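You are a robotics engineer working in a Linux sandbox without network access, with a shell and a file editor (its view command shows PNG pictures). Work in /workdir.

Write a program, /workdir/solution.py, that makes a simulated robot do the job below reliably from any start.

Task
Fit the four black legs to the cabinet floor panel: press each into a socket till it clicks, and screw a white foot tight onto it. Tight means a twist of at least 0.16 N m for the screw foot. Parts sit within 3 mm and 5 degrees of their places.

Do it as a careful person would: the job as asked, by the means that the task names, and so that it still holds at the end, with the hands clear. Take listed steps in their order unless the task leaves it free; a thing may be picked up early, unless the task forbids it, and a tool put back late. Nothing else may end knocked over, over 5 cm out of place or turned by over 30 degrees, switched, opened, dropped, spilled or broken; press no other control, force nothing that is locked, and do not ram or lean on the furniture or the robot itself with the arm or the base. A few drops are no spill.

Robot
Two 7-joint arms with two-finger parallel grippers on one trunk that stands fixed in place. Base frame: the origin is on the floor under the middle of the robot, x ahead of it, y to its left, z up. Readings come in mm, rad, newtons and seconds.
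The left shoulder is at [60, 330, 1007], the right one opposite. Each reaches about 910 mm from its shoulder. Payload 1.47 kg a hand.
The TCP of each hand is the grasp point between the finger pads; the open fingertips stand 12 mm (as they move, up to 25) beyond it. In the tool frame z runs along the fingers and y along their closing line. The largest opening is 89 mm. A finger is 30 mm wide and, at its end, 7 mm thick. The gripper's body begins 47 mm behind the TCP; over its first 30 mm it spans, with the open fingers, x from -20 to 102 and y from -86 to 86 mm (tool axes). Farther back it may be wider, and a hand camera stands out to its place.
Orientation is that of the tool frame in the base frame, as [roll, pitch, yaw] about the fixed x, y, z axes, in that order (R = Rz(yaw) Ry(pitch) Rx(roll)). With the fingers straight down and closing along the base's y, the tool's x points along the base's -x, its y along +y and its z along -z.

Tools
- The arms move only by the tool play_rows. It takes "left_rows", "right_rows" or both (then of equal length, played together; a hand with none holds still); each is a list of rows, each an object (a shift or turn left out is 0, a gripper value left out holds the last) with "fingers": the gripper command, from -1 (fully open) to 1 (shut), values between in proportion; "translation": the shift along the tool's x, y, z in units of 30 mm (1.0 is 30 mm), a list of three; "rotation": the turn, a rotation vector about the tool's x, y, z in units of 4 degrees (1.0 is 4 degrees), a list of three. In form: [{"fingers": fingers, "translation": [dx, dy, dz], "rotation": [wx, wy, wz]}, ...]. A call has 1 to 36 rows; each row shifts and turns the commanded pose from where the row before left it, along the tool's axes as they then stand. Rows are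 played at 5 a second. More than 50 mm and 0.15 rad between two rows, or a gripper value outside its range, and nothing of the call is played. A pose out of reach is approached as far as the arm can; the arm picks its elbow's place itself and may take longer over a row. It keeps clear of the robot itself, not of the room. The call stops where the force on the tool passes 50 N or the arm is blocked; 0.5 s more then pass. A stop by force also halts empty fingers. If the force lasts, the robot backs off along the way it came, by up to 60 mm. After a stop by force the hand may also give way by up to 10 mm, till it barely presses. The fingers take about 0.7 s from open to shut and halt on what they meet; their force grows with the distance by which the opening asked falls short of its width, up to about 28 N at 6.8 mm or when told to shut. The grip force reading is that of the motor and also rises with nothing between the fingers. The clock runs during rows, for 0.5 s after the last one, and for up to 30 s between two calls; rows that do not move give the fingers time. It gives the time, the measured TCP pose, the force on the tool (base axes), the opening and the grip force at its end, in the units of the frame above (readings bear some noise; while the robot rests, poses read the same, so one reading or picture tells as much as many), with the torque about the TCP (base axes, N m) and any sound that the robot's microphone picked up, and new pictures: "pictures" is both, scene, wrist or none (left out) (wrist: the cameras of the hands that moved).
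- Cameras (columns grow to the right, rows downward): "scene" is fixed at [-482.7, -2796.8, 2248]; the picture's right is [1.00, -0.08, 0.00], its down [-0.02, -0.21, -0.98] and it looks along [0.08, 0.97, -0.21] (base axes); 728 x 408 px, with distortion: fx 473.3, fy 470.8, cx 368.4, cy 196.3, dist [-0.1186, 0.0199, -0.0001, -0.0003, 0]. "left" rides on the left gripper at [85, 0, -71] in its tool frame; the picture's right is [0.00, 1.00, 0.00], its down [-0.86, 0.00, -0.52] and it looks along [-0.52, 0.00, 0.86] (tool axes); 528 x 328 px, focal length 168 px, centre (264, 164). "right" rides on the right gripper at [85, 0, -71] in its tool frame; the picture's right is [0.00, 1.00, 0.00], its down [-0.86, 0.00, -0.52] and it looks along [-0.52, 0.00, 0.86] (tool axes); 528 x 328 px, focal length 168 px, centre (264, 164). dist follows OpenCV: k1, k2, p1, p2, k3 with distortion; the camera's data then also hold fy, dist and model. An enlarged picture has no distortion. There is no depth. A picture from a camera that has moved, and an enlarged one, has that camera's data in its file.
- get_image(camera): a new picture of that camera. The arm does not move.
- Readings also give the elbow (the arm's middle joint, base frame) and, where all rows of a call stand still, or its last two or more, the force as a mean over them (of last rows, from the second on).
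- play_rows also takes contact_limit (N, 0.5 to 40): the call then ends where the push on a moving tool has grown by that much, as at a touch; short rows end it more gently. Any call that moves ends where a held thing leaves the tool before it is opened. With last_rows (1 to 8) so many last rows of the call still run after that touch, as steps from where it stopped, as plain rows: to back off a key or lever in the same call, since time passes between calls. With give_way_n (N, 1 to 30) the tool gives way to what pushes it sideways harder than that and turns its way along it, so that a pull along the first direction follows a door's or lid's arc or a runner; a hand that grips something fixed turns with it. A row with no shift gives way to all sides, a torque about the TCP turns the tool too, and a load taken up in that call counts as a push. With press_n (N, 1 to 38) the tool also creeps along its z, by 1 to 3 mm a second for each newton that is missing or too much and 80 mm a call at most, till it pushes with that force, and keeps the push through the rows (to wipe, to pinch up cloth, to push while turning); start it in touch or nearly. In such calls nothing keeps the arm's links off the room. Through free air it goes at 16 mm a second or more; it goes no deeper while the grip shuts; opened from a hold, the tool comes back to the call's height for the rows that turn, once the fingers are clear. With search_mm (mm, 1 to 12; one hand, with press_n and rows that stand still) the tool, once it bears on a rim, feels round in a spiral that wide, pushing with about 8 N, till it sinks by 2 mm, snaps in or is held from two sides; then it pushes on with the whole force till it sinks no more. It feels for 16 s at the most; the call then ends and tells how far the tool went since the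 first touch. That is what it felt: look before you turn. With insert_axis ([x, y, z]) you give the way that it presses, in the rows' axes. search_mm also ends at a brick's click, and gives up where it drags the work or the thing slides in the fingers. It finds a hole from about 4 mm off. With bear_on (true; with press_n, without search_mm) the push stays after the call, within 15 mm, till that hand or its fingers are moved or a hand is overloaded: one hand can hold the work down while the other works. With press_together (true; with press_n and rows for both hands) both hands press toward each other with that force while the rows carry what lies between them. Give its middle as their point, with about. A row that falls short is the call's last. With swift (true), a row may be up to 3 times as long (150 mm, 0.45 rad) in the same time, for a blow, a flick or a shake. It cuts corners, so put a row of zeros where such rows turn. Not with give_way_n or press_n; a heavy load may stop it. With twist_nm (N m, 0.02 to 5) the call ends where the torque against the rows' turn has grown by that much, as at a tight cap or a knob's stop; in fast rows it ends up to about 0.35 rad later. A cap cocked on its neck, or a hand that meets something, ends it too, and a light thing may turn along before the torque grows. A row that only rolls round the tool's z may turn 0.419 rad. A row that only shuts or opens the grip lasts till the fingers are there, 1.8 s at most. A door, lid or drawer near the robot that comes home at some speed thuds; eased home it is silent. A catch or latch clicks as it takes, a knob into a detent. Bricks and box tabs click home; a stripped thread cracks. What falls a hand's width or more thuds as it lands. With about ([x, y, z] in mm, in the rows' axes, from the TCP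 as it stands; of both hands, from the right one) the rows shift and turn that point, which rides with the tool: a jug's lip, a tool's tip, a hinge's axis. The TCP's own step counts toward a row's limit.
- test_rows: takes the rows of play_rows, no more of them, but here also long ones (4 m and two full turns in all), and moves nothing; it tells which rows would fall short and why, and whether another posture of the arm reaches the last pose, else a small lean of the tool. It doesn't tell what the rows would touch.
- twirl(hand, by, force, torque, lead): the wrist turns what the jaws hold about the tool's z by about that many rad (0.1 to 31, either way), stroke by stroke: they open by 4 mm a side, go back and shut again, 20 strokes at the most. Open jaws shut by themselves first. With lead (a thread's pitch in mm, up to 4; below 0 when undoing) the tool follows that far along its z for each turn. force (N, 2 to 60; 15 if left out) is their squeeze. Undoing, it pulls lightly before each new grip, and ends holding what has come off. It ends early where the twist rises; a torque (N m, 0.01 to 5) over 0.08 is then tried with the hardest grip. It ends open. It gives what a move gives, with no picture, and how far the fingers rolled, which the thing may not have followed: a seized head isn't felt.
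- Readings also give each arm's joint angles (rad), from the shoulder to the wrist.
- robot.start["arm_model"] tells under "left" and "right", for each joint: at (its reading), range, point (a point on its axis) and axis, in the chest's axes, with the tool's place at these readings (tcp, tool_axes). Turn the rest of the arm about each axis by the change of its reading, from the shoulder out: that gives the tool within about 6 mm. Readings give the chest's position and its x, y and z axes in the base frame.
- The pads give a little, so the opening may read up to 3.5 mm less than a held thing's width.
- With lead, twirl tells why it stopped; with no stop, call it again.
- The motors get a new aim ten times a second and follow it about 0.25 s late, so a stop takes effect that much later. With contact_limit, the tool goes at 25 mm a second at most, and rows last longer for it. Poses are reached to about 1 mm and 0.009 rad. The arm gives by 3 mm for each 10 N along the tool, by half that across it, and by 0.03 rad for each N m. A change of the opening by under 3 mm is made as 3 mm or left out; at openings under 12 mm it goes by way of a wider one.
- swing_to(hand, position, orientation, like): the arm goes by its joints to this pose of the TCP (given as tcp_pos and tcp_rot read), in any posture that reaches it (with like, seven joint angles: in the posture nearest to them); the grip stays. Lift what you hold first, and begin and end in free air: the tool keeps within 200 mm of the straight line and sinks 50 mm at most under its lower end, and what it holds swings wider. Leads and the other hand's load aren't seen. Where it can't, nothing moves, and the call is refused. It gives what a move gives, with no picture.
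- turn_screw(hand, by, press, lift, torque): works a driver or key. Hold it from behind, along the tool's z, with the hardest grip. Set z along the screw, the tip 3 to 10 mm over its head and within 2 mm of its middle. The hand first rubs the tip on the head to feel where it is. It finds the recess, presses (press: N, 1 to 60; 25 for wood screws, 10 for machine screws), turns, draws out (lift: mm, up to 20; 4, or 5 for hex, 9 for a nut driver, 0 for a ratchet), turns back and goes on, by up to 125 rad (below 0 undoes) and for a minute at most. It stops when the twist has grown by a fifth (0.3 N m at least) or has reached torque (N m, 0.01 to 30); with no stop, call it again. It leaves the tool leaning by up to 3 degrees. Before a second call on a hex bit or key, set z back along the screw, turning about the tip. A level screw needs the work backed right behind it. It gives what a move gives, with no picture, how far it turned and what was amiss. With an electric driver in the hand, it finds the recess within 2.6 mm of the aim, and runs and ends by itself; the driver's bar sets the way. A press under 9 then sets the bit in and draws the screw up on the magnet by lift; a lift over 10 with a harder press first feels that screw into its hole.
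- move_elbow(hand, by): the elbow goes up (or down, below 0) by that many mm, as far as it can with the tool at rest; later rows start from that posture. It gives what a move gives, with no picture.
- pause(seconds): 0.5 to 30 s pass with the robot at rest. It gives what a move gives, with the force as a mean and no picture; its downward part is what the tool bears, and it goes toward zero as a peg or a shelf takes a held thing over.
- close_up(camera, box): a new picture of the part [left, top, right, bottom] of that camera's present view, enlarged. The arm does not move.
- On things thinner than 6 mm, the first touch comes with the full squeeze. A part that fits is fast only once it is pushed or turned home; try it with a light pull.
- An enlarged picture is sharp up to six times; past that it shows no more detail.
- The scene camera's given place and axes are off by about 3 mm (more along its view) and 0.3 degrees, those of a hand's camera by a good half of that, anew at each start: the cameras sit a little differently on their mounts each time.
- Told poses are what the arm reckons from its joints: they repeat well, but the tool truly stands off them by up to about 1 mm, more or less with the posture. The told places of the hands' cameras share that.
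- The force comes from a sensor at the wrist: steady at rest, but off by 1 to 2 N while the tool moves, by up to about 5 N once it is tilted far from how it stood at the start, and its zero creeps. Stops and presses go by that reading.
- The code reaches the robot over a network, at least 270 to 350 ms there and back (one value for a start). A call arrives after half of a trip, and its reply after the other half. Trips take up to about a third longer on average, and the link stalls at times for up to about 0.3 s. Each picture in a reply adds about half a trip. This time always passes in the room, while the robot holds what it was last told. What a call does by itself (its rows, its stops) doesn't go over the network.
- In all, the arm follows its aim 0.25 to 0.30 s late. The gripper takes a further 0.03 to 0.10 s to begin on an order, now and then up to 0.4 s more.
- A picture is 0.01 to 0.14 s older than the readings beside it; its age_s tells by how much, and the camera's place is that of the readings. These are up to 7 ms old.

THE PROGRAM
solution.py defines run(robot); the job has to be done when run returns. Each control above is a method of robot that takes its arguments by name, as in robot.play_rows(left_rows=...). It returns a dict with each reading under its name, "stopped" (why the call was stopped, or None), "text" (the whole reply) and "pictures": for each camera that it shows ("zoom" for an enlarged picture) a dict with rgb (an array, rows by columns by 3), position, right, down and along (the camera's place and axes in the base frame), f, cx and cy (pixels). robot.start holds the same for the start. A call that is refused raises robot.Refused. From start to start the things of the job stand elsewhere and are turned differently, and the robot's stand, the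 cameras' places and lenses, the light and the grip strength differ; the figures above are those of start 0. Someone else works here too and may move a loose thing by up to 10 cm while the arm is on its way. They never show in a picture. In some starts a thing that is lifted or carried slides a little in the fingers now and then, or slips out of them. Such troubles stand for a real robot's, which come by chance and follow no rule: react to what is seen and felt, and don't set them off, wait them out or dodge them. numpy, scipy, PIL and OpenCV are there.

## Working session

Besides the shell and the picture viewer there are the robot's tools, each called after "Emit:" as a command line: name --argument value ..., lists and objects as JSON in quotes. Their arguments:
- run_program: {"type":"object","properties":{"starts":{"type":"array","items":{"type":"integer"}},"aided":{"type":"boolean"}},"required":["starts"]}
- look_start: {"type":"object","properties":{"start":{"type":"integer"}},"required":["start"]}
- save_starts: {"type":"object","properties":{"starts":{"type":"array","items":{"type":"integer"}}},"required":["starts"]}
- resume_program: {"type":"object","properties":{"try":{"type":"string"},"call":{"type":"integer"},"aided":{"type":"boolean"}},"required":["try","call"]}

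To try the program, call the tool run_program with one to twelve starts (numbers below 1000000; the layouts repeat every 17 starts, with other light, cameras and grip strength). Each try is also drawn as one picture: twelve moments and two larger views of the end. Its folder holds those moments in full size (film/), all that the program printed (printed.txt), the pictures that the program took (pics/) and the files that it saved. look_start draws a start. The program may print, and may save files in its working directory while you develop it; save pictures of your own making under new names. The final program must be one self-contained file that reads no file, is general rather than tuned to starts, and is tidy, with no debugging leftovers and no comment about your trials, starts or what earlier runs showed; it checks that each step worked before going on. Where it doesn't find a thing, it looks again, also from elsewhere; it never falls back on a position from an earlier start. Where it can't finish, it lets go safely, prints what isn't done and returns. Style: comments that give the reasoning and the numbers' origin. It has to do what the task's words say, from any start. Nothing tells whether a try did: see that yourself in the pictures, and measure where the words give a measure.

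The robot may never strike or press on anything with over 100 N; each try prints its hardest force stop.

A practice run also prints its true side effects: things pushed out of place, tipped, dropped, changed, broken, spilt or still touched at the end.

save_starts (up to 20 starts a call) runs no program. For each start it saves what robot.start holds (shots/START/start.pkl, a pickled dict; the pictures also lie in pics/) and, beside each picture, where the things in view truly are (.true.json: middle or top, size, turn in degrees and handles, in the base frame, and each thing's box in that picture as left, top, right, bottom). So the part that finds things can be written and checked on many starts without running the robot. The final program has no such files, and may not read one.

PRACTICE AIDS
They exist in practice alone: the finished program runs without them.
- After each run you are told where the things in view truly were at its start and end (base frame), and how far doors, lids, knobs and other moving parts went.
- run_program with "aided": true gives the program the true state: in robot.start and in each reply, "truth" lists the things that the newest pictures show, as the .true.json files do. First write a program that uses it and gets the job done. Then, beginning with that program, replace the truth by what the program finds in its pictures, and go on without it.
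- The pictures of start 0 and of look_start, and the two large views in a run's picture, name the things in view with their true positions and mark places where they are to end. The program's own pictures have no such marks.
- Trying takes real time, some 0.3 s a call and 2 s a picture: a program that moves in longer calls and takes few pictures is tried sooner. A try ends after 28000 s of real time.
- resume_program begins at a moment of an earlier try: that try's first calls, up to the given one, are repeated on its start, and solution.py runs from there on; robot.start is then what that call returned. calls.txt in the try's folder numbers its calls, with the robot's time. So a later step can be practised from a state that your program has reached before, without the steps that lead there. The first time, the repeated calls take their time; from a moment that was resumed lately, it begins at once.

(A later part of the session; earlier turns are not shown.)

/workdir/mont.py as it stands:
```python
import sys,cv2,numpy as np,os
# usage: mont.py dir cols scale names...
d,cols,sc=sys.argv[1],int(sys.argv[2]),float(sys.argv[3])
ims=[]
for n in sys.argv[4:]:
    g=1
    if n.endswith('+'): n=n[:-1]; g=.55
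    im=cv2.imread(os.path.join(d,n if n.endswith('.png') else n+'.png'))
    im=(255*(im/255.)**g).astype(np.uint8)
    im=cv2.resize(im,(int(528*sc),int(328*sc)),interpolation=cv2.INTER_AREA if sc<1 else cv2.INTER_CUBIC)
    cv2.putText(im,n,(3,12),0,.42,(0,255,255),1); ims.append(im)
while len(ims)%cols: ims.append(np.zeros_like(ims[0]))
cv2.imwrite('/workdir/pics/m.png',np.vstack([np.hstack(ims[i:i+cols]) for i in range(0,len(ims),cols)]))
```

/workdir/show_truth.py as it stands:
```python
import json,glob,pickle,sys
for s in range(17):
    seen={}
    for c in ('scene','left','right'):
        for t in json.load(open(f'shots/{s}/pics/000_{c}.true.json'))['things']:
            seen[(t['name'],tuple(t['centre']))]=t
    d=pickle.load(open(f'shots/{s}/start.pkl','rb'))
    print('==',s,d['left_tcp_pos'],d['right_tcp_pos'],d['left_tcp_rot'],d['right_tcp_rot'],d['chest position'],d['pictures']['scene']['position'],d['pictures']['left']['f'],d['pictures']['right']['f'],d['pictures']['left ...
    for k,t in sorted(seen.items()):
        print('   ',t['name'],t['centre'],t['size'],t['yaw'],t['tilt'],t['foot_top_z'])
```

```bash
cd /workdir; cat runs/014_start2/printed.txt | tail -20; ls runs/014_start2 runs/014_start2/*; python3 show_truth.py | cut -c1-200 | head -150
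```

```text
[ 324.8  -155.86  988.41]
swing right t=5.4 err [ 0.1  -0.14  0.19] q [0.574, 0.023, -0.426, 1.998, 0.541, 1.946, -2.527] stop None
Traceback (most recent call last):
  File "solution.py", line 111, in run
    b.swing('right',p,Rr,q)
    ~~~~~~~^^^^^^^^^^^^^^^^
  File "solution.py", line 51, in swing
    r=s.call('swing_to',hand=h,position=list(map(float,p)),orientation=Rot.from_matrix(R).as_euler('xyz').tolist(),**kw)
  File "solution.py", line 16, in call
    r=getattr(s.r,name)(**kw)
Refused: it found no way there; nothing moved
runs/014_start2/calls.txt
runs/014_start2/film.png
runs/014_start2/printed.txt
runs/014_start2/solution.py

runs/014_start2:
calls.txt
film
film.png
pics
printed.txt
solution.py

runs/014_start2/film:
00_0s.png
01_0s.png
02_0s.png
03_5s.png
04_5s.png
05_5s.png
06_5s.png
07_5s.png
08_5s.png
09_6s.png
10_6s.png
11_6s.png

runs/014_start2/pics:
000_left.json
000_left.png
000_right.json
000_right.png
000_scene.json
000_scene.png
== 0 [421.6, 191.0, 1007.8] [336.1, -620.6, 1059.6] [-3.141, 0.0, 3.141] [3.141, 0.004, -3.141] [-0.1, 0.0, 1007.0] [ -482.7 -2796.8  2248. ] 168.5 168.5 (328, 528, 3)
    blue pipe stub [580.0, 345.0, 780.0] [17.0, 17.0, 71.0] -90.0 0 [745.0, 816.0]
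    blue pipe stub [580.0, 395.0, 780.0] [17.0, 17.0, 71.0] -90.0 0 [745.0, 816.0]
    blue pipe stub [580.0, 445.0, 780.0] [17.0, 17.0, 71.0] -90.0 0 [745.0, 816.0]
    cabinet floor panel [645.0, -35.0, 759.0] [305.0, 210.0, 38.0] -90.0 0 [740.0, 778.0]
    cabinet leg [451.0, 174.0, 757.0] [37.0, 37.0, 94.0] 152.0 93 [737.0, 778.0]
    cabinet leg [575.0, 242.0, 757.0] [37.0, 37.0, 94.0] 91.0 93 [737.0, 778.0]
    cabinet leg [673.0, 210.0, 757.0] [37.0, 37.0, 94.0] -102.0 93 [733.0, 781.0]
    cabinet leg [741.0, 262.0, 757.0] [37.0, 37.0, 94.0] 7.0 93 [733.0, 781.0]
    pipe block [605.0, 395.0, 752.0] [144.0, 94.0, 25.0] -90.0 0 [740.0, 765.0]
    pressure gauge [700.0, 355.0, 757.0] [42.0, 42.0, 35.0] -90.0 0 [740.0, 775.0]
    red pipe stub [630.0, 345.0, 780.0] [17.0, 17.0, 71.0] -90.0 0 [745.0, 816.0]
    red pipe stub [630.0, 445.0, 780.0] [17.0, 17.0, 71.0] -90.0 0 [745.0, 816.0]
    screw foot [386.0, -266.0, 756.0] [48.0, 48.0, 32.0] 145.0 0 [740.0, 772.0]
    screw foot [701.0, -343.0, 756.0] [48.0, 48.0, 32.0] 12.0 0 [740.0, 772.0]
    screw foot [702.0, -252.0, 756.0] [48.0, 48.0, 32.0] -53.0 0 [740.0, 772.0]
    screw foot [811.0, -303.0, 756.0] [48.0, 48.0, 32.0] 71.0 0 [740.0, 772.0]
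== 1 [440.7, 142.6, 1042.4] [411.6, -210.8, 1033.2] [3.141, 0.002, 3.14] [-3.14, -0.002, 3.142] [-0.1, -0.0, 1007.0] [ -891.2 -3261.4  2222.4] 168.5 168.5 (328, 528, 3)
    blue pipe stub [580.0, 345.0, 780.0] [17.0, 17.0, 71.0] -90.0 0 [745.0, 816.0]
    blue pipe stub [580.0, 395.0, 780.0] [17.0, 17.0, 71.0] -90.0 0 [745.0, 816.0]
    blue pipe stub [580.0, 445.0, 780.0] [17.0, 17.0, 71.0] -90.0 0 [745.0, 816.0]
    cabinet floor panel [645.0, -35.0, 759.0] [305.0, 210.0, 38.0] -90.0 0 [740.0, 778.0]
    cabinet leg [391.0, 114.0, 757.0] [37.0, 37.0, 94.0] 83.0 93 [737.0, 778.0]
    cabinet leg [609.0, 242.0, 757.0] [37.0, 37.0, 94.0] 32.0 93 [737.0, 778.0]
    cabinet leg [741.0, 153.0, 757.0] [37.0, 37.0, 94.0] 1.0 93 [737.0, 778.0]
    cabinet leg [776.0, 249.0, 757.0] [37.0, 37.0, 94.0] -84.0 93 [737.0, 778.0]
    pipe block [605.0, 395.0, 752.0] [144.0, 94.0, 25.0] -90.0 0 [740.0, 765.0]
    pressure gauge [700.0, 355.0, 757.0] [42.0, 42.0, 35.0] -90.0 0 [740.0, 775.0]
    red pipe stub [630.0, 345.0, 780.0] [17.0, 17.0, 71.0] -90.0 0 [745.0, 816.0]
    red pipe stub [630.0, 395.0, 780.0] [17.0, 17.0, 71.0] -90.0 0 [745.0, 816.0]
    screw foot [463.0, -225.0, 756.0] [48.0, 48.0, 32.0] 16.0 0 [740.0, 772.0]
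    screw foot [621.0, -277.0, 756.0] [48.0, 48.0, 32.0] 41.0 0 [740.0, 772.0]
    screw foot [739.0, -261.0, 756.0] [48.0, 48.0, 32.0] -116.0 0 [740.0, 772.0]
    screw foot [877.0, -282.0, 756.0] [48.0, 48.0, 32.0] 53.0 0 [740.0, 772.0]
== 2 [419.9, 195.4, 1018.4] [403.9, -225.9, 1078.5] [3.142, 0.0, 3.141] [3.142, 0.0, 3.141] [0.1, -0.0, 1007.1] [ -25.8   -6.5 1501.3] 168.5 168.5 (328, 528, 3)
    blue pipe stub [580.0, 345.0, 780.0] [17.0, 17.0, 71.0] -90.0 0 [745.0, 816.0]
    blue pipe stub [580.0, 395.0, 780.0] [17.0, 17.0, 71.0] -90.0 0 [745.0, 816.0]
    blue pipe stub [580.0, 445.0, 780.0] [17.0, 17.0, 71.0] -90.0 0 [745.0, 816.0]
    cabinet leg [575.0, 213.0, 757.0] [37.0, 37.0, 94.0] 120.0 93 [733.0, 781.0]
    cabinet leg [637.0, 177.0, 757.0] [37.0, 37.0, 94.0] -139.0 93 [733.0, 781.0]
    cabinet leg [746.0, 180.0, 757.0] [37.0, 37.0, 94.0] 40.0 93 [737.0, 778.0]
    cabinet leg [773.0, 264.0, 757.0] [37.0, 37.0, 94.0] -113.0 93 [737.0, 778.0]
    pipe block [605.0, 395.0, 752.0] [144.0, 94.0, 25.0] -90.0 0 [740.0, 765.0]
    pressure gauge [700.0, 355.0, 757.0] [42.0, 42.0, 35.0] -90.0 0 [740.0, 775.0]
    red pipe stub [630.0, 345.0, 780.0] [17.0, 17.0, 71.0] -90.0 0 [745.0, 816.0]
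    red pipe stub [630.0, 395.0, 780.0] [17.0, 17.0, 71.0] -90.0 0 [745.0, 816.0]
    red pipe stub [630.0, 445.0, 780.0] [17.0, 17.0, 71.0] -90.0 0 [745.0, 816.0]
    screw foot [479.0, -220.0, 756.0] [48.0, 48.0, 32.0] -74.0 0 [740.0, 772.0]
    screw foot [596.0, -252.0, 756.0] [48.0, 48.0, 32.0] 7.0 0 [740.0, 772.0]
    screw foot [682.0, -256.0, 756.0] [48.0, 48.0, 32.0] 163.0 0 [740.0, 772.0]
    screw foot [695.0, -339.0, 756.0] [48.0, 48.0, 32.0] 55.0 0 [740.0, 772.0]
== 3 [488.3, 216.8, 990.4] [420.3, -263.3, 1064.0] [3.141, 0.002, -3.141] [-3.142, 0.0, -3.142] [0.2, -0.0, 1007.1] [-321.4 2172.5 1984.2] 168.5 168.5 (328, 528, 3)
    blue pipe stub [580.0, 345.0, 780.0] [17.0, 17.0, 71.0] -90.0 0 [745.0, 816.0]
    blue pipe stub [580.0, 395.0, 780.0] [17.0, 17.0, 71.0] -90.0 0 [745.0, 816.0]
    blue pipe stub [580.0, 445.0, 780.0] [17.0, 17.0, 71.0] -90.0 0 [745.0, 816.0]
    cabinet leg [442.0, 256.0, 757.0] [37.0, 37.0, 94.0] -24.0 93 [737.0, 778.0]
    cabinet leg [466.0, 30.0, 757.0] [37.0, 37.0, 94.0] 66.0 93 [737.0, 778.0]
    cabinet leg [546.0, 244.0, 757.0] [37.0, 37.0, 94.0] 110.0 93 [737.0, 778.0]
    cabinet leg [806.0, 201.0, 757.0] [37.0, 37.0, 94.0] -100.0 93 [737.0, 778.0]
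    pipe block [605.0, 395.0, 752.0] [144.0, 94.0, 25.0] -90.0 0 [740.0, 765.0]
    pressure gauge [700.0, 355.0, 757.0] [42.0, 42.0, 35.0] -90.0 0 [740.0, 775.0]
    red pipe stub [630.0, 345.0, 780.0] [17.0, 17.0, 71.0] -90.0 0 [745.0, 816.0]
    red pipe stub [630.0, 395.0, 780.0] [17.0, 17.0, 71.0] -90.0 0 [745.0, 816.0]
    red pipe stub [630.0, 445.0, 780.0] [17.0, 17.0, 71.0] -90.0 0 [745.0, 816.0]
    screw foot [471.0, -186.0, 756.0] [48.0, 48.0, 32.0] 139.0 0 [740.0, 772.0]
    screw foot [484.0, -289.0, 756.0] [48.0, 48.0, 32.0] -100.0 0 [740.0, 772.0]
    screw foot [613.0, -368.0, 756.0] [48.0, 48.0, 32.0] -147.0 0 [740.0, 772.0]
    screw foot [700.0, -260.0, 756.0] [48.0, 48.0, 32.0] 98.0 0 [740.0, 772.0]
== 4 [382.1, 88.4, 1079.4] [429.0, -318.0, 1035.2] [3.14, 0.0, -3.14] [3.14, 0.0, 3.14] [-0.0, 0.0, 1007.1] [-164.8 1316.6 2105.9] 168.5 168.5 (328, 528, 3)
    blue pipe stub [580.0, 295.0, 780.0] [17.0, 17.0, 71.0] -90.0 0 [745.0, 816.0]
    blue pipe stub [580.0, 345.0, 780.0] [17.0, 17.0, 71.0] -90.0 0 [745.0, 816.0]
    cabinet floor panel [645.0, -85.0, 759.0] [305.0, 210.0, 38.0] -90.0 0 [740.0, 778.0]
    cabinet leg [431.0, 221.0, 757.0] [37.0, 37.0, 94.0] -158.0 93 [737.0, 778.0]
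    cabinet leg [602.0, 197.0, 757.0] [37.0, 37.0, 94.0] -16.0 93 [737.0, 778.0]
    cabinet leg [617.0, 128.0, 757.0] [37.0, 37.0, 94.0] -4.0 93 [737.0, 778.0]
    cabinet leg [722.0, 171.0, 757.0] [37.0, 37.0, 94.0] -88.0 93 [737.0, 778.0]
    red pipe stub [630.0, 295.0, 780.0] [17.0, 17.0, 71.0] -90.0 0 [745.0, 816.0]
    screw foot [521.0, -319.0, 756.0] [48.0, 48.0, 32.0] 68.0 0 [740.0, 772.0]
    screw foot [564.0, -409.0, 756.0] [48.0, 48.0, 32.0] 144.0 0 [740.0, 772.0]
    screw foot [719.0, -289.0, 756.0] [48.0, 48.0, 32.0] 13.0 0 [740.0, 772.0]
    screw foot [737.0, -377.0, 756.0] [48.0, 48.0, 32.0] -62.0 0 [740.0, 772.0]
== 5 [438.9, 146.6, 991.1] [404.6, -223.6, 1058.4] [-3.141, 0.0, -3.141] [-3.141, 0.0, 3.141] [0.2, -0.1, 1006.9] [ -939.8 -3281.8  2111.2] 168.5 168.5 (328, 528, 3)
    blue pipe stub [580.0, 345.0, 780.0] [17.0, 17.0, 71.0] -90.0 0 [745.0, 816.0]
    blue pipe stub [580.0, 395.0, 780.0] [17.0, 17.0, 71.0] -90.0 0 [745.0, 816.0]
    blue pipe stub [580.0, 445.0, 780.0] [17.0, 17.0, 71.0] -90.0 0 [745.0, 816.0]
    cabinet floor panel [645.0, -35.0, 759.0] [305.0, 210.0, 38.0] -90.0 0 [740.0, 778.0]
    cabinet leg [404.0, 81.0, 757.0] [37.0, 37.0, 94.0] -10.0 93 [737.0, 778.0]
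    cabinet leg [406.0, 161.0, 757.0] [37.0, 37.0, 94.0] 164.0 93 [737.0, 778.0]
    cabinet leg [666.0, 204.0, 757.0] [37.0, 37.0, 94.0] -120.0 93 [737.0, 778.0]
    cabinet leg [754.0, 198.0, 757.0] [37.0, 37.0, 94.0] -43.0 93 [737.0, 778.0]
    pipe block [605.0, 395.0, 752.0] [144.0, 94.0, 25.0] -90.0 0 [740.0, 765.0]
    pressure gauge [700.0, 355.0, 757.0] [42.0, 42.0, 35.0] -90.0 0 [740.0, 775.0]
    red pipe stub [630.0, 345.0, 780.0] [17.0, 17.0, 71.0] -90.0 0 [745.0, 816.0]
    red pipe stub [630.0, 395.0, 780.0] [17.0, 17.0, 71.0] -90.0 0 [745.0, 816.0]
    screw foot [489.0, -336.0, 756.0] [48.0, 48.0, 32.0] 56.0 0 [740.0, 772.0]
    screw foot [598.0, -236.0, 756.0] [48.0, 48.0, 32.0] -58.0 0 [740.0, 772.0]
    screw foot [641.0, -319.0, 756.0] [48.0, 48.0, 32.0] -126.0 0 [740.0, 772.0]
    screw foot [735.0, -278.0, 756.0] [48.0, 48.0, 32.0] 176.0 0 [740.0, 772.0]
== 6 [430.2, 170.9, 1020.2] [372.0, -122.7, 1071.2] [3.142, 0.0, 3.14] [3.141, 0.0, -3.141] [0.1, -0.1, 1006.9] [ -377.6 -2461.3  1904.7] 168.5 168.5 (328, 528, 3)
    blue pipe stub [580.0, 345.0, 780.0] [17.0, 17.0, 71.0] -90.0 0 [745.0, 816.0]
    blue pipe stub [580.0, 395.0, 780.0] [17.0, 17.0, 71.0] -90.0 0 [745.0, 816.0]
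    blue pipe stub [580.0, 445.0, 780.0] [17.0, 17.0, 71.0] -90.0 0 [745.0, 816.0]
    cabinet floor panel [645.0, -35.0, 759.0] [305.0, 210.0, 38.0] -90.0 0 [740.0, 778.0]
    cabinet leg [444.0, 124.0, 757.0] [37.0, 37.0, 94.0] -92.0 93 [737.0, 778.0]
    cabinet leg [471.0, 280.0, 757.0] [37.0, 37.0, 94.0] -67.0 93 [737.0, 778.0]
    cabinet leg [608.0, 197.0, 757.0] [37.0, 37.0, 94.0] -71.0 93 [737.0, 778.0]
    cabinet leg [731.0, 193.0, 757.0] [37.0, 37.0, 94.0] 179.0 93 [737.0, 778.0]
    pipe block [605.0, 395.0, 752.0] [144.0, 94.0, 25.0] -90.0 0 [740.0, 765.0]
    red pipe stub [630.0, 345.0, 780.0] [17.0, 17.0, 71.0] -90.0 0 [745.0, 816.0]
    red pipe stub [630.0, 395.0, 780.0] [17.0, 17.0, 71.0] -90.0 0 [745.0, 816.0]
    red pipe stub [630.0, 445.0, 780.0] [17.0, 17.0, 71.0] -90.0 0 [745.0, 816.0]
    screw foot [417.0, -107.0, 756.0] [48.0, 48.0, 32.0] -170.0 0 [740.0, 772.0]
    screw foot [443.0, 2.0, 756.0] [48.0, 48.0, 32.0] -146.0 0 [740.0, 772.0]
    screw foot [589.0, -314.0, 756.0] [48.0, 48.0, 32.0] 51.0 0 [740.0, 772.0]
    screw foot [796.0, -272.0, 756.0] [48.0, 48.0, 32.0] -116.0 0 [740.0, 772.0]
== 7 [448.4, 115.2, 1011.3] [563.7, -292.7, 1005.4] [3.141, 0.0, 3.141] [3.142, 0.002, 3.14] [0.1, -0.1, 1007.0] [-580.6 2571.5 2251.4] 168.5 168.5 (328, 528, 3)
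    blue pipe stub [580.0, 295.0, 780.0] [17.0, 17.0, 71.0] -90.0 0 [745.0, 816.0]
    blue pipe stub [580.0, 345.0, 780.0] [17.0, 17.0, 71.0] -90.0 0 [745.0, 816.0]
    blue pipe stub [580.0, 395.0, 780.0] [17.0, 17.0, 71.0] -90.0 0 [745.0, 816.0]
    cabinet floor panel [645.0, -85.0, 759.0] [305.0, 210.0, 38.0] -90.0 0 [740.0, 778.0]
    cabinet leg [461.0, 147.0, 757.0] [37.0, 37.0, 94.0] -43.0 93 [737.0, 778.0]
    cabinet leg [554.0, 139.0, 757.0] [37.0, 37.0, 94.0] -147.0 93 [737.0, 778.0]
    cabinet leg [645.0, 220.0, 757.0] [37.0, 37.0, 94.0] 70.0 93 [737.0, 778.0]
    cabinet leg [673.0, 142.0, 757.0] [37.0, 37.0, 94.0] -148.0 93 [737.0, 778.0]
    pipe block [605.0, 345.0, 752.0] [144.0, 94.0, 25.0] -90.0 0 [740.0, 765.0]
    pressure gauge [700.0, 305.0, 757.0] [42.0, 42.0, 35.0] -90.0 0 [740.0, 775.0]
    red pipe stub [630.0, 295.0, 780.0] [17.0, 17.0, 71.0] -90.0 0 [745.0, 816.0]
    red pipe stub [630.0, 345.0, 780.0] [17.0, 17.0, 71.0] -90.0 0 [745.0, 816.0]
    screw foot [473.0, -199.0, 756.0] [48.0, 48.0, 32.0] 119.0 0 [740.0, 772.0]
    screw foot [504.0, -326.0, 756.0] [48.0, 48.0, 32.0] -16.0 0 [740.0, 772.0]
    screw foot [600.0, -290.0, 756.0] [48.0, 48.0, 32.0] -47.0 0 [740.0, 772.0]
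    screw foot [792.0, -308.0, 756.0] [48.0, 48.0, 32.0] -131.0 0 [740.0, 772.0]
== 8 [383.5, 79.6, 1084.2] [419.1, -196.5, 1072.7] [-3.142, 0.002, -3.141] [-3.14, 0.002, 3.14] [-0.0, 0.0, 1007.1] [-180.5 1718.1 2079.4] 168.5 168.5 (328, 528, 3)
    blue pipe stub [580.0, 295.0, 780.0] [17.0, 17.0, 71.0] -90.0 0 [745.0, 816.0]
    blue pipe stub [580.0, 345.0, 780.0] [17.0, 17.0, 71.0] -90.0 0 [745.0, 816.0]
    cabinet floor panel [645.0, -85.0, 759.0] [305.0, 210.0, 38.0] -90.0 0 [740.0, 778.0]
    cabinet leg [388.0, 65.0, 757.0] [37.0, 37.0, 94.0] -3.0 93 [737.0, 778.0]
    cabinet leg [516.0, 154.0, 757.0] [37.0, 37.0, 94.0] -151.0 93 [737.0, 778.0]
    cabinet leg [684.0, 165.0, 757.0] [37.0, 37.0, 94.0] 76.0 93 [737.0, 778.0]
    cabinet leg [767.0, 216.0, 757.0] [37.0, 37.0, 94.0] 11.0 93 [737.0, 778.0]
    red pipe stub [630.0, 295.0, 780.0] [17.0, 17.0, 71.0] -90.0 0 [745.0, 816.0]
    screw foot [460.0, -185.0, 756.0] [48.0, 48.0, 32.0] -67.0 0 [740.0, 772.0]
    screw foot [519.0, -362.0, 756.0] [48.0, 48.0, 32.0] -177.0 0 [740.0, 772.0]
    screw foot [593.0, -350.0, 756.0] [48.0, 48.0, 32.0] 74.0 0 [740.0, 772.0]
    screw foot [822.0, -354.0, 756.0] [48.0, 48.0, 32.0] -21.0 0 [740.0, 772.0]
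== 9 [436.4, 153.0, 1040.3] [429.7, -172.2, 1027.4] [3.14, 0.0, 3.138] [-3.14, 0.0, 3.14] [-0.1, 0.1, 1007.2] [ -88.6 1583.4 1997.5] 168.5 168.5 (328, 528, 3)
    blue pipe stub [580.0, 445.0, 780.0] [17.0, 17.0, 71.0] -90.0 0 [745.0, 816.0]
    cabinet floor panel [645.0, 65.0, 759.0] [305.0, 210.0, 38.0] -90.0 0 [740.0, 778.0]
    cabinet leg [387.0, 183.0, 757.0] [37.0, 37.0, 94.0] 20.0 93 [737.0, 778.0]
    cabinet leg [601.0, 352.0, 757.0] [37.0, 37.0, 94.0] 119.0 93 [737.0, 778.0]
```

View /workdir/start0/pics/000_left.png

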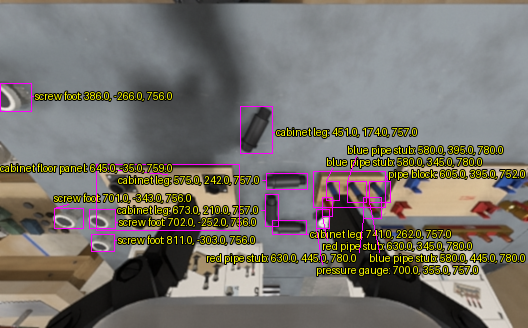

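View /workdir/start0/pics/000_scene.png

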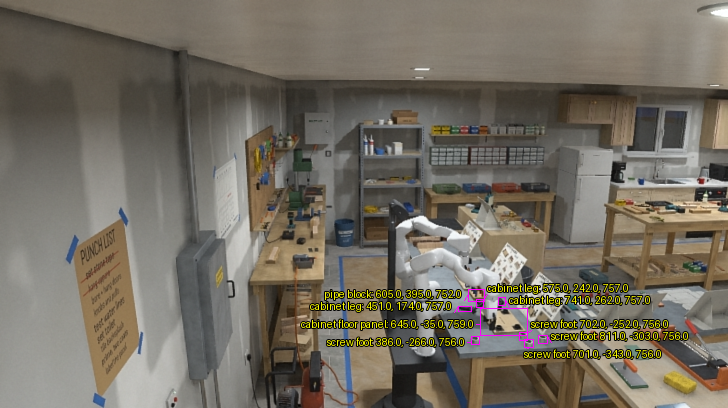

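```bash
cd /workdir; for d in runs/*; do echo $d: $(ls $d | grep png | tr '\n' ' '); done; cat dev/e3.py; cat runs/005_start1/printed.txt | cut -c1-260 | head -60
```

```text
runs/002_start2: card.png card1.png card2.png card3.png feet.png film.png legs.png parts.png
runs/003_start1: film.png foot_a.png foot_b.png foot_full.png foot_grip.png foot_held.png leg_a.png leg_b.png leg_c.png leg_full.png shut.png sock0.png sock1.png sock_full0.png sock_full1.png sock_side.png
runs/004_start1: film.png grasp.png lifted.png pre.png
runs/005_start1: after.png film.png grasp.png in.png lifted.png over.png over_full.png pre.png
runs/006_start1: film.png in15.png in22.png in30.png in38.png side.png up.png
runs/007_start1: film.png held0.png on.png over.png over_full.png tw0.png tw1.png tw2.png tw3.png tw4.png tw5.png tw6.png tw7.png tw8.png tw9.png
runs/008_start1: film.png
runs/009_start1: film.png
runs/010_start1: film.png
runs/011_start1: film.png
runs/012_start1: film.png hold.png sc.png
runs/013_start1: film.png hold.png sc.png
runs/014_start2: film.png
def run(robot):
    b=Bot(robot); h='left'
    p,R=b.pose(h)
    ax=(R.T@-UP).tolist()
    for f in (15,22,30,38):
        r=b.call('play_rows',left_rows=[{}]*10,press_n=f,insert_axis=ax); b.say(r,h)
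        print({k:v for k,v in r.items() if not k.startswith(('left','right','chest')) and k not in ('t','text','stopped','pictures','truth')})
        b.zoom(h,[708,75,790],110,f'in{f}')
        print(truth(b,'cabinet leg',[708,75]),truth(b,'cabinet floor panel',[708,75]))
    b.cmd[h]=b.pose(h)
    r=b.call('pause',seconds=1); b.say(r,h)
    for i in range(5):
        b.move(h,b.cmd[h][0]+UP*2,R)
    b.zoom(h,[708,75,790],110,f'up')
    print(truth(b,'cabinet leg',[708,75]),truth(b,'cabinet floor panel',[708,75]))
    b.move(h,b.cmd[h][0]-UP*10,R)
    for i in range(6):
        b.move(h,b.cmd[h][0]+np.array([-3,0,0]),R)
    b.zoom(h,[708,75,790],110,f'side')
    print(truth(b,'cabinet leg',[708,75]),truth(b,'cabinet floor panel',[708,75]))
move right t=2.1 to [ 400. -450. 1000.] err [-0.6 -0.4  0.2] rot [0.3  0.   0.01] F [0.1, 0.0, 0.3] w 88.9 stop None {}
[ 0.29 -0.2  -0.16  2.55  0.98  1.05 -2.19]
swing left t=4.4 err [ 0.33  0.32 -0.46] q [0.298, -0.195, -0.169, 2.548, 0.984, 1.052, -2.19] stop None
move left t=6.2 to [393.47 134.08 810.26] err [-0.47 -0.28  0.14] rot [-0.19 -0.04  0.07] F [-0.6, 0.2, 1.6] w 49.0 stop None {}
move left t=9.2 to [393.47 134.08 770.26] err [-0.17 -0.08 -0.06] rot [-0.19 -0.04  0.07] F [-0.2, 0.1, 1.8] w 49.0 stop None {}
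[0.305, 0.258, -0.138, 2.519, 1.325, 0.913, -2.67]
   | t: 10.7 | left_tcp_pos: [393.2, 134.1, 770.4] | left_tcp_rot: [-3.14, -0.841, -1.691] | left_force: [-0.5, -0.1, 1.6] | left_mean force: [-0.41, 0.01, 1.63] | left_torque: [0.19, -0.05, 0.06] | left_grip_width: 32.0 | left_grip_force: 28.4
move left t=13.1 to [393.47 134.08 920.26] err [-0.47  0.02  0.54] rot [-0.13 -0.01  0.14] F [-0.4, 0.1, 0.9] w 32.0 stop None {}
   | t: 13.1 | left_tcp_pos: [393.0, 134.1, 920.8] | left_tcp_rot: [-3.141, -0.84, -1.691] | left_force: [-0.4, 0.1, 0.9] | left_torque: [0.15, -0.05, 0.08] | left_grip_width: 32.0 | left_grip_force: 28.0
[[-0.18  0.97  0.18]
 [ 0.68  0.26 -0.68]
 [-0.71 -0.   -0.71]] [-0.  0.  1.]
[ 0.28  0.57 -0.13  1.52  1.01  0.95  1.43]
swing left t=16.7 err [ 0.86 -0.25 -0.55] q [0.216, 0.187, -0.073, 2.032, 0.986, 0.997, -0.37] stop None
swing left t=19.8 err [ 0.25 -0.2   0.  ] q [0.297, 0.567, -0.154, 1.524, 1.031, 0.955, 1.422] stop None
move left t=21.5 to [704.25  89.5  854.5 ] err [-0.15  0.3  -0.1 ] rot [-0.04  0.22 -0.15] F [-0.4, 0.1, 1.1] w 32.0 stop None {}
[-0.25  0.2  10.2 ] [-0.5, 0.2, 0.6]
move left t=25.5 to [704.25  89.5  846.5 ] err [-0.15  0.1   0.4 ] rot [-0.02  0.15 -0.07] F [-0.8, 0.2, 1.0] w 32.0 stop None {}
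move left t=26.6 to [704.25  89.5  844.5 ] err [-0.25  0.2  -0.3 ] rot [-0.04  0.22 -0.15] F [-0.4, 0.2, 0.9] w 32.0 stop None {}
move left t=27.7 to [704.25  89.5  842.5 ] err [-0.05 -0.   -0.6 ] rot [-0.04  0.22 -0.15] F [-0.4, 0.3, 0.6] w 32.0 stop None {}
move left t=28.8 to [704.25  89.5  840.5 ] err [-0.05  0.1   0.5 ] rot [ 0.02  0.24 -0.09] F [-0.2, 0.2, 1.0] w 32.0 stop None {}
move left t=29.9 to [704.25  89.5  838.5 ] err [-0.05  0.3   0.  ] rot [-0.03  0.19 -0.11] F [-0.3, 0.3, 0.9] w 32.0 stop None {}
move left t=30.9 to [704.25  89.5  836.5 ] err [ 0.05  0.1  -0.2 ] rot [-0.08  0.17  0.01] F [-0.3, 0.4, 0.7] w 32.0 stop None {}
move left t=32.0 to [704.25  89.5  834.5 ] err [-0.05  0.1   0.3 ] rot [-0.02  0.15 -0.07] F [-0.5, 0.0, 0.9] w 32.0 stop None {}
move left t=33.1 to [704.25  89.5  832.5 ] err [-0.15 -0.    0.4 ] rot [-0.04  0.22 -0.15] F [-0.3, 0.2, 1.2] w 32.0 stop None {}
move left t=34.2 to [704.25  89.5  830.5 ] err [-0.05 -0.1   0.4 ] rot [-0.04  0.22 -0.15] F [-0.5, 0.3, 0.9] w 32.0 stop None {}
move left t=35.4 to [704.25  89.5  828.5 ] err [-0.05  0.3   1.3 ] rot [-0.02  0.15 -0.07] F [-0.8, 0.3, 2.7] w 32.0 stop None {}
move left t=36.5 to [704.25  89.5  826.5 ] err [-0.05  0.4   3.2 ] rot [-0.02  0.15 -0.12] F [-1.9, 0.7, 6.1] w 32.0 stop None {}
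move left t=37.5 to [704.25  89.5  824.5 ] err [-0.05  0.4   5.2 ] rot [-0.02  0.15 -0.12] F [-3.9, 0.9, 9.0] w 32.0 stop None {}
move left t=38.6 to [704.25  89.5  822.5 ] err [-0.05  0.4   7.1 ] rot [-0.13  0.12 -0.12] F [-4.8, 1.6, 11.5] w 32.0 stop None {}
move left t=39.7 to [704.25  89.5  820.5 ] err [0.05 0.2  9.  ] rot [-0.24  0.09 -0.24] F [-6.4, 1.7, 14.6] w 32.0 stop None {}
move left t=40.8 to [704.25  89.5  818.5 ] err [ 0.05  0.2  11.  ] rot [-0.35  0.06 -0.35] F [-8.3, 2.5, 17.3] w 32.0 stop None {}
move left t=41.9 to [704.25  89.5  816.5 ] err [ 0.15  0.1  12.9 ] rot [-0.4   0.04 -0.47] F [-9.9, 3.1, 20.2] w 32.0 stop None {}
move left t=43.5 to [704.25  89.5  828.5 ] err [ 0.15 -0.2   1.2 ] rot [-0.13  0.12 -0.18] F [-0.7, -0.2, 3.7] w 32.0 stop None {}
   | t: 43.5 | left_tcp_pos: [704.4, 89.3, 829.7] | left_tcp_rot: [-3.138, 0.787, 1.832] | left_force: [-0.7, -0.2, 3.7] | left_torque: [0.09, -0.01, 0.05] | left_grip_width: 32.0 | left_grip_force: 27.7
   | t: 44.8 | left_tcp_pos: [704.3, 89.3, 829.1] | left_tcp_rot: [-3.138, 0.787, 1.832] | left_force: [-0.2, -0.3, 0.9] | left_mean force: [-0.47, 0.0, 1.57] | left_torque: [0.11, 0.01, 0.04] | left_grip_width: 48.2 | left_grip_force: 0.0
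move left t=46.2 to [691.44 137.31 877.99] err [-0.14  0.09  0.01] rot [-0.13  0.12 -0.07] F [-0.4, -0.2, 1.0] w 48.2 stop None {}
{'name': 'cabinet leg', 'centre': [707.0, 75.0, 810.0], 'size': [37.0, 37.0, 94.0], 'yaw': 105.0, 'tilt': 0, 'foot_top_z': [763.0, 857.0]} {'name': 'cabinet floor panel', 'centre': [645.0, -35.0, 759.0], 'size': [305.0, 210.0, 38.0], 'yaw': -90.0, 'tilt': 0, '
```

```bash
cd /workdir; python3 mont.py runs 3 1 005_start1/pre+ 005_start1/lifted+ 005_start1/over+ 005_start1/over_full+ 005_start1/after+ 007_start1/held0 007_start1/over 007_start1/over_full 007_start1/on; cat runs/007_start1/solution.py | sed -n '/^def run/,$p'; head -30 runs/007_start1/printed.txt | cut -c1-250
```

```text
def run(robot):
    b=Bot(robot); h='left'; c=Chain(pickle.loads(START),h)
    p,R=b.pose(h)
    r=b.call('play_rows',left_rows=[{'translation':(R.T@UP*18/30).tolist()}]); b.say(r,h)
    b.grip(h,-.1); b.cmd[h]=b.pose(h)
    b.move(h,b.cmd[h][0]-R[:,2]*70,R)
    b.move(h,b.cmd[h][0]+UP*60,R)
    F=np.array([463,-225,772.]); R=frame(-UP,hd(-50))
    q=c.ik(F+UP*120,R,[0.9,0.8,0,1.2,0,1.2,0]); print(q)
    b.swing(h,F+UP*120,R,q)
    b.move(h,F+UP*40,R,fingers=-.4)
    R2=rv(UP*np.pi/2)@R
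    b.move(h,F+UP*0,R2,fingers=-.4)
    b.grip(h,1); b.grip(h,-.4)
    b.move(h,F+UP*0,R,turn=.3)
    b.grip(h,1); b.zoom(h,F-UP*10,90,'held0')
    b.move(h,F+UP*120,R)
    T=np.array([707.6,75,856+32.]); R=frame(-UP,hd(-90))
    b.move(h,T+UP*8,R); print(b.last[h+'_joint angles'])
    b.call('get_image',camera=h)
    print(truth(b,'cabinet leg',T),truth(b,'screw foot',T))
    b.pic(h,'over_full'); b.zoom(h,T-UP*30,100,'over')
    for d in range(0,16,2):
        r=b.move(h,T-UP*d,R)
        if np.linalg.norm(b.last[h+'_force'])>8 or r['stopped']: break
    b.zoom(h,T-UP*30,100,'on'); print(truth(b,'screw foot',T))
    for i in range(10):
        r=b.call('twirl',hand=h,by=3.14,force=20,torque=.22,lead=3.4); b.say(r,h)
        b.zoom(h,T-UP*30,100,f'tw{i}'); print(truth(b,'screw foot',T), truth(b,'cabinet leg',T)['yaw'])
   | t: 54.3 | left_tcp_pos: [704.2, 89.0, 827.8] | left_tcp_rot: [3.14, 0.796, 1.826] | left_force: [-2.3, 1.1, 6.4] | left_torque: [-0.09, -0.07, -0.15] | left_grip_width: 32.0 | left_grip_force: 27.9
   | t: 56.0 | left_tcp_pos: [704.0, 89.1, 827.7] | left_tcp_rot: [3.138, 0.796, 1.826] | left_force: [-0.4, 0.0, 1.4] | left_mean force: [-0.27, 0.04, 1.42] | left_torque: [0.14, 0.0, 0.06] | left_grip_width: 48.2 | left_grip_force: 0.1
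move left t=57.6 to [691.45 137.97 876.22] err [-0.45  0.03 -1.82] rot [0.8  0.34 0.39] F [-0.3, 0.3, 1.2] w 48.2 stop None {}
move left t=59.1 to [691.45 137.97 936.22] err [ 0.95 -1.47 -1.62] rot [0.8  0.34 0.39] F [0.1, -0.1, 1.7] w 48.2 stop None {}
[ 0.94  0.88 -0.    0.96  0.    1.3   0.07]
swing left t=61.6 err [ 0.  -0.4 -0.7] q [0.937, 0.881, 0.012, 0.955, -0.012, 1.306, 0.079] stop None
move left t=63.2 to [ 463. -225.  812.] err [-0.1 -0.4 -0.4] rot [-0.02  0.03 -0.19] F [0.3, -0.1, -0.2] w 62.3 stop None {}
move left t=66.7 to [ 463. -225.  772.] err [ 0.  -0.6  0. ] rot [-0.1   0.07 -0.01] F [0.2, -0.1, -0.5] w 62.3 stop None {}
   | t: 68.6 | left_tcp_pos: [463.5, -225.5, 772.0] | left_tcp_rot: [-3.14, 0.002, 0.698] | left_force: [0.3, -0.5, 2.1] | left_mean force: [0.05, -0.08, 0.93] | left_torque: [0.08, 0.02, 0.0] | left_grip_width: 47.5 | left_grip_force: 28.6
   | t: 69.8 | left_tcp_pos: [463.2, -225.1, 771.5] | left_tcp_rot: [-3.14, 0.002, 0.698] | left_force: [0.0, -0.4, -0.1] | left_mean force: [0.27, -0.33, 0.63] | left_torque: [0.06, 0.0, 0.0] | left_grip_width: 61.9 | left_grip_force: 0.0
move left t=71.9 to [ 463. -225.  772.] err [ 0.1 -0.4  0.2] rot [-0.15 -0.17 -0.19] F [0.0, -0.5, 0.6] w 61.9 stop None {}
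   | t: 73.7 | left_tcp_pos: [463.1, -225.1, 772.0] | left_tcp_rot: [-3.14, -0.002, -0.872] | left_force: [0.3, -0.1, -0.2] | left_mean force: [0.16, -0.08, -0.02] | left_torque: [0.02, 0.05, 0.0] | left_grip_width: 47.5 | left_grip_force: 28.3
move left t=76.0 to [ 463. -225.  892.] err [-0.5  0.5 -2.1] rot [ 0.02 -0.03  0.04] F [-0.1, 0.2, -1.2] w 47.5 stop None {}
move left t=79.6 to [707.6  75.  896. ] err [ 0.   0.6 -0.9] rot [ 0.   -0.09  0.1 ] F [0.2, -0.1, -0.5] w 47.5 stop None {}
[0.335, 0.946, 0.087, 0.834, -0.073, 1.363, -1.168]
{'name': 'cabinet leg', 'centre': [708.0, 75.0, 809.0], 'size': [37.0, 37.0, 94.0], 'yaw': 105.0, 'tilt': 0, 'foot_top_z': [762.0, 856.0]} {'name': 'screw foot', 'centre': [707.0, 75.0, 879.0], 'size': [48.0, 48.0, 32.0], 'yaw': -24.0, 'tilt': 0, 'fo
move left t=82.3 to [707.6  75.  888. ] err [ 0.   0.3 -0.6] rot [ 0.   -0.21  0.1 ] F [0.2, -0.2, -0.1] w 47.5 stop None {}
move left t=83.4 to [707.6  75.  886. ] err [ 0.3  0.1 -1. ] rot [ 0.   -0.21  0.1 ] F [0.3, -0.1, -0.3] w 47.5 stop None {}
move left t=84.5 to [707.6  75.  884. ] err [ 0.1  0.3 -1.1] rot [ 0.   -0.21  0.1 ] F [0.4, -0.2, -0.4] w 47.5 stop None {}
move left t=85.5 to [707.6  75.  882. ] err [ 0.2  0.4 -0.9] rot [ 0.   -0.21  0.1 ] F [0.1, 0.4, 0.1] w 47.5 stop None {}
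move left t=86.6 to [707.6  75.  880. ] err [0.2 0.3 1.1] rot [ 0.   -0.21  0.1 ] F [-0.2, 0.7, 2.5] w 47.5 stop None {}
move left t=87.7 to [707.6  75.  878. ] err [0.2 0.3 3.1] rot [ 0.   -0.21  0.1 ] F [-1.2, 1.5, 5.2] w 47.5 stop None {}
move left t=88.8 to [707.6  75.  876. ] err [0.2 0.3 5.1] rot [ 0.   -0.21  0.1 ] F [-2.1, 1.6, 7.3] w 47.5 stop None {}
move left t=89.9 to [707.6  75.  874. ] err [0.2 0.3 7.1] rot [-0.11 -0.21  0.1 ] F [-3.1, 2.1, 9.9] w 47.5 stop None {}
{'name': 'screw foot', 'centre': [708.0, 75.0, 865.0], 'size': [48.0, 48.0, 32.0], 'yaw': -24.0, 'tilt': 0, 'foot_top_z': [849.0, 881.0]}
   | t: 108.4 | left_tcp_pos: [707.7, 74.4, 880.0] | left_tcp_rot: [3.14, 0.007, -1.573] | left_force: [0.1, -0.1, 0.0] | left_mean force: [0.06, -0.14, -0.24] | left_torque: [0.03, 0.03, 0.01] | left_grip_width: 69.8 | left_grip_force: 0.1 | fingers
{'name': 'screw foot', 'centre': [707.0, 75.0, 863.0], 'size': [48.0, 48.0, 32.0], 'yaw': 156.0, 'tilt': 0, 'foot_top_z': [847.0, 880.0]} 105.0
   | t: 127.5 | left_tcp_pos: [707.2, 75.1, 878.5] | left_tcp_rot: [-3.141, 0.009, -1.576] | left_force: [0.1, -0.4, -0.1] | left_mean force: [0.3, -0.12, -0.52] | left_torque: [0.07, 0.01, 0.01] | left_grip_width: 69.8 | left_grip_force: 0.0 | finge
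{'name': 'screw foot', 'centre': [708.0, 75.0, 862.0], 'size': [48.0, 48.0, 32.0], 'yaw': -24.0, 'tilt': 0, 'foot_top_z': [846.0, 878.0]} 105.0
   | t: 146.5 | left_tcp_pos: [708.6, 76.1, 877.4] | left_tcp_rot: [3.138, 0.014, -1.574] | left_force: [0.1, -0.1, -0.2] | left_mean force: [-0.03, -0.04, -0.16] | left_torque: [0.01, 0.02, 0.0] | left_grip_width: 69.8 | left_grip_force: 0.0 | finge
```

View /workdir/pics/m.png

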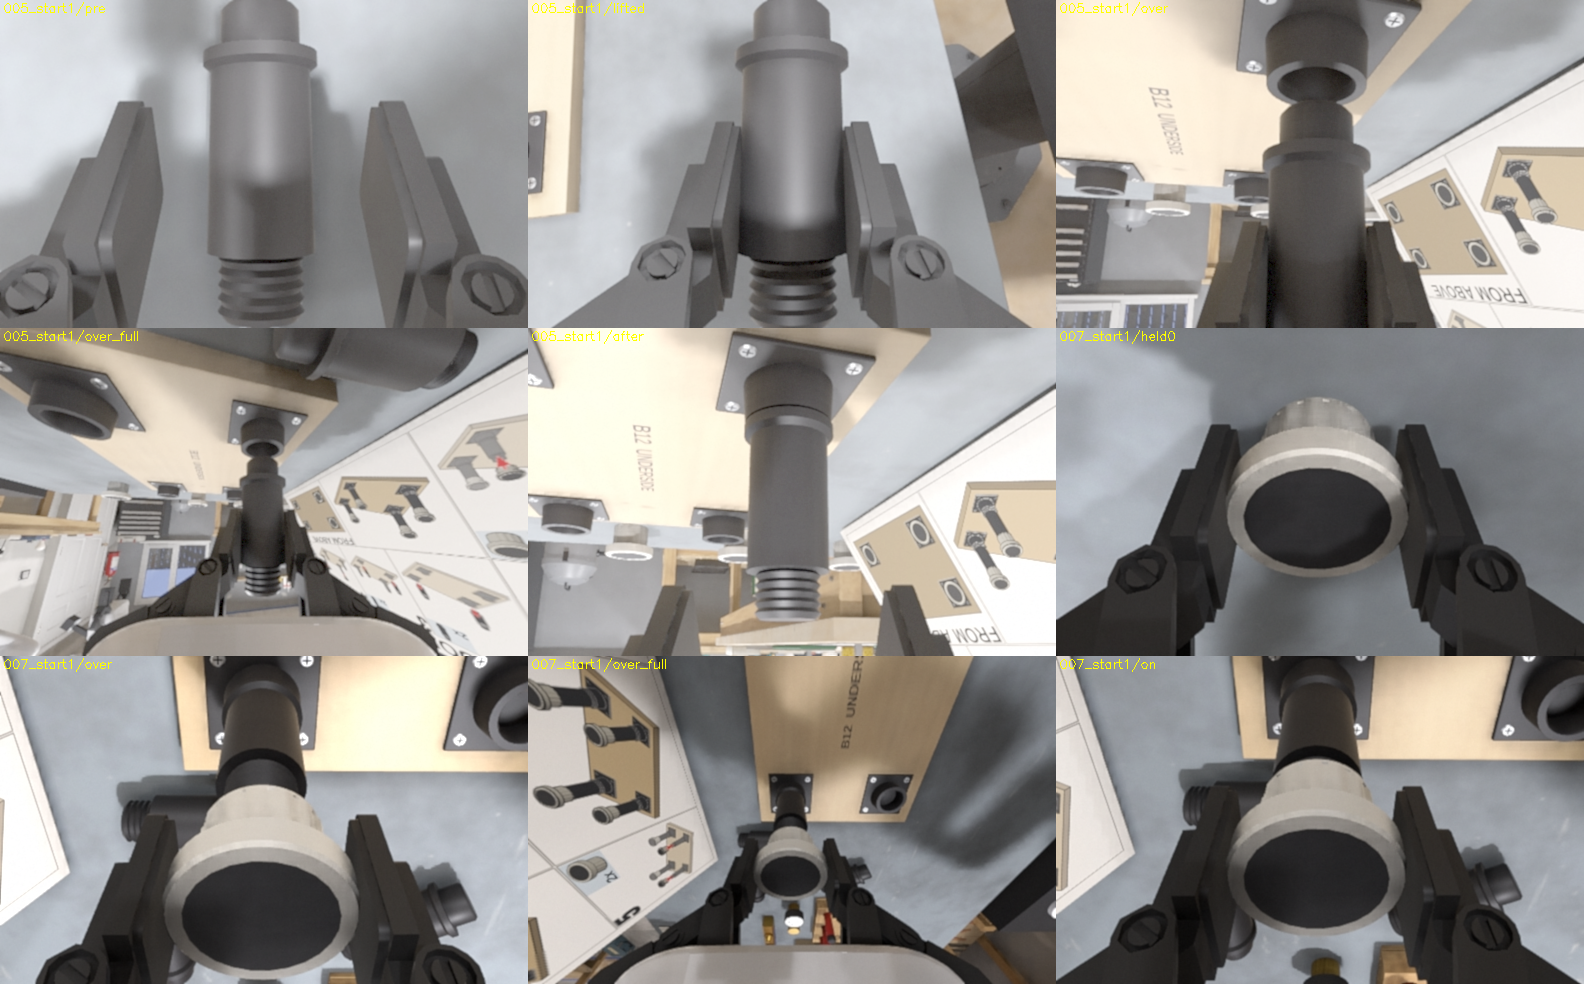

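```bash
cd /workdir; python3 -c "
import pickle,cv2,numpy as np
d=pickle.load(open('shots/2/start.pkl','rb')); p=d['pictures']['scene']
print({k:v for k,v in p.items() if k!='rgb'}, d.keys())
im=p['rgb'][:,:,::-1]; im=(255*(im/255.)**.7).astype(np.uint8)
cv2.imwrite('pics/m.png',cv2.resize(im,None,fx=2,fy=2,interpolation=cv2.INTER_CUBIC))
"; grep -h -A3 test_rows runs/*/calls.txt | head
```

```text
{'position': array([ -25.8,   -6.5, 1501.3]), 'right': array([-0.0848, -0.9964,  0.    ]), 'down': array([-0.7702,  0.0656, -0.6345]), 'along': array([ 0.6322, -0.0538, -0.7729]), 'f': 340.1, 'cx': 368.4, 'cy': 196.3, 'fy': 338.3, 'dist': array([-1.186e-01,  1.990e-02, -1.000e-04, -3.000e-04,  0.000e+00]), 'model': 'radial', 'age_s': 0.036} dict_keys(['stopped', 'text', 't', 'left_tcp_pos', 'left_tcp_rot', 'left_force', 'left_torque', 'left_grip_width', 'left_grip_force', 'left_joint angles', 'left_elbow', 'right_tcp_pos', 'right_tcp_rot', 'right_force', 'right_torque', 'right_grip_width', 'right_grip_force', 'right_joint angles', 'right_elbow', 'chest position', 'chest axes', 'head pan, tilt', 'pictures', 'arm_model'])
```

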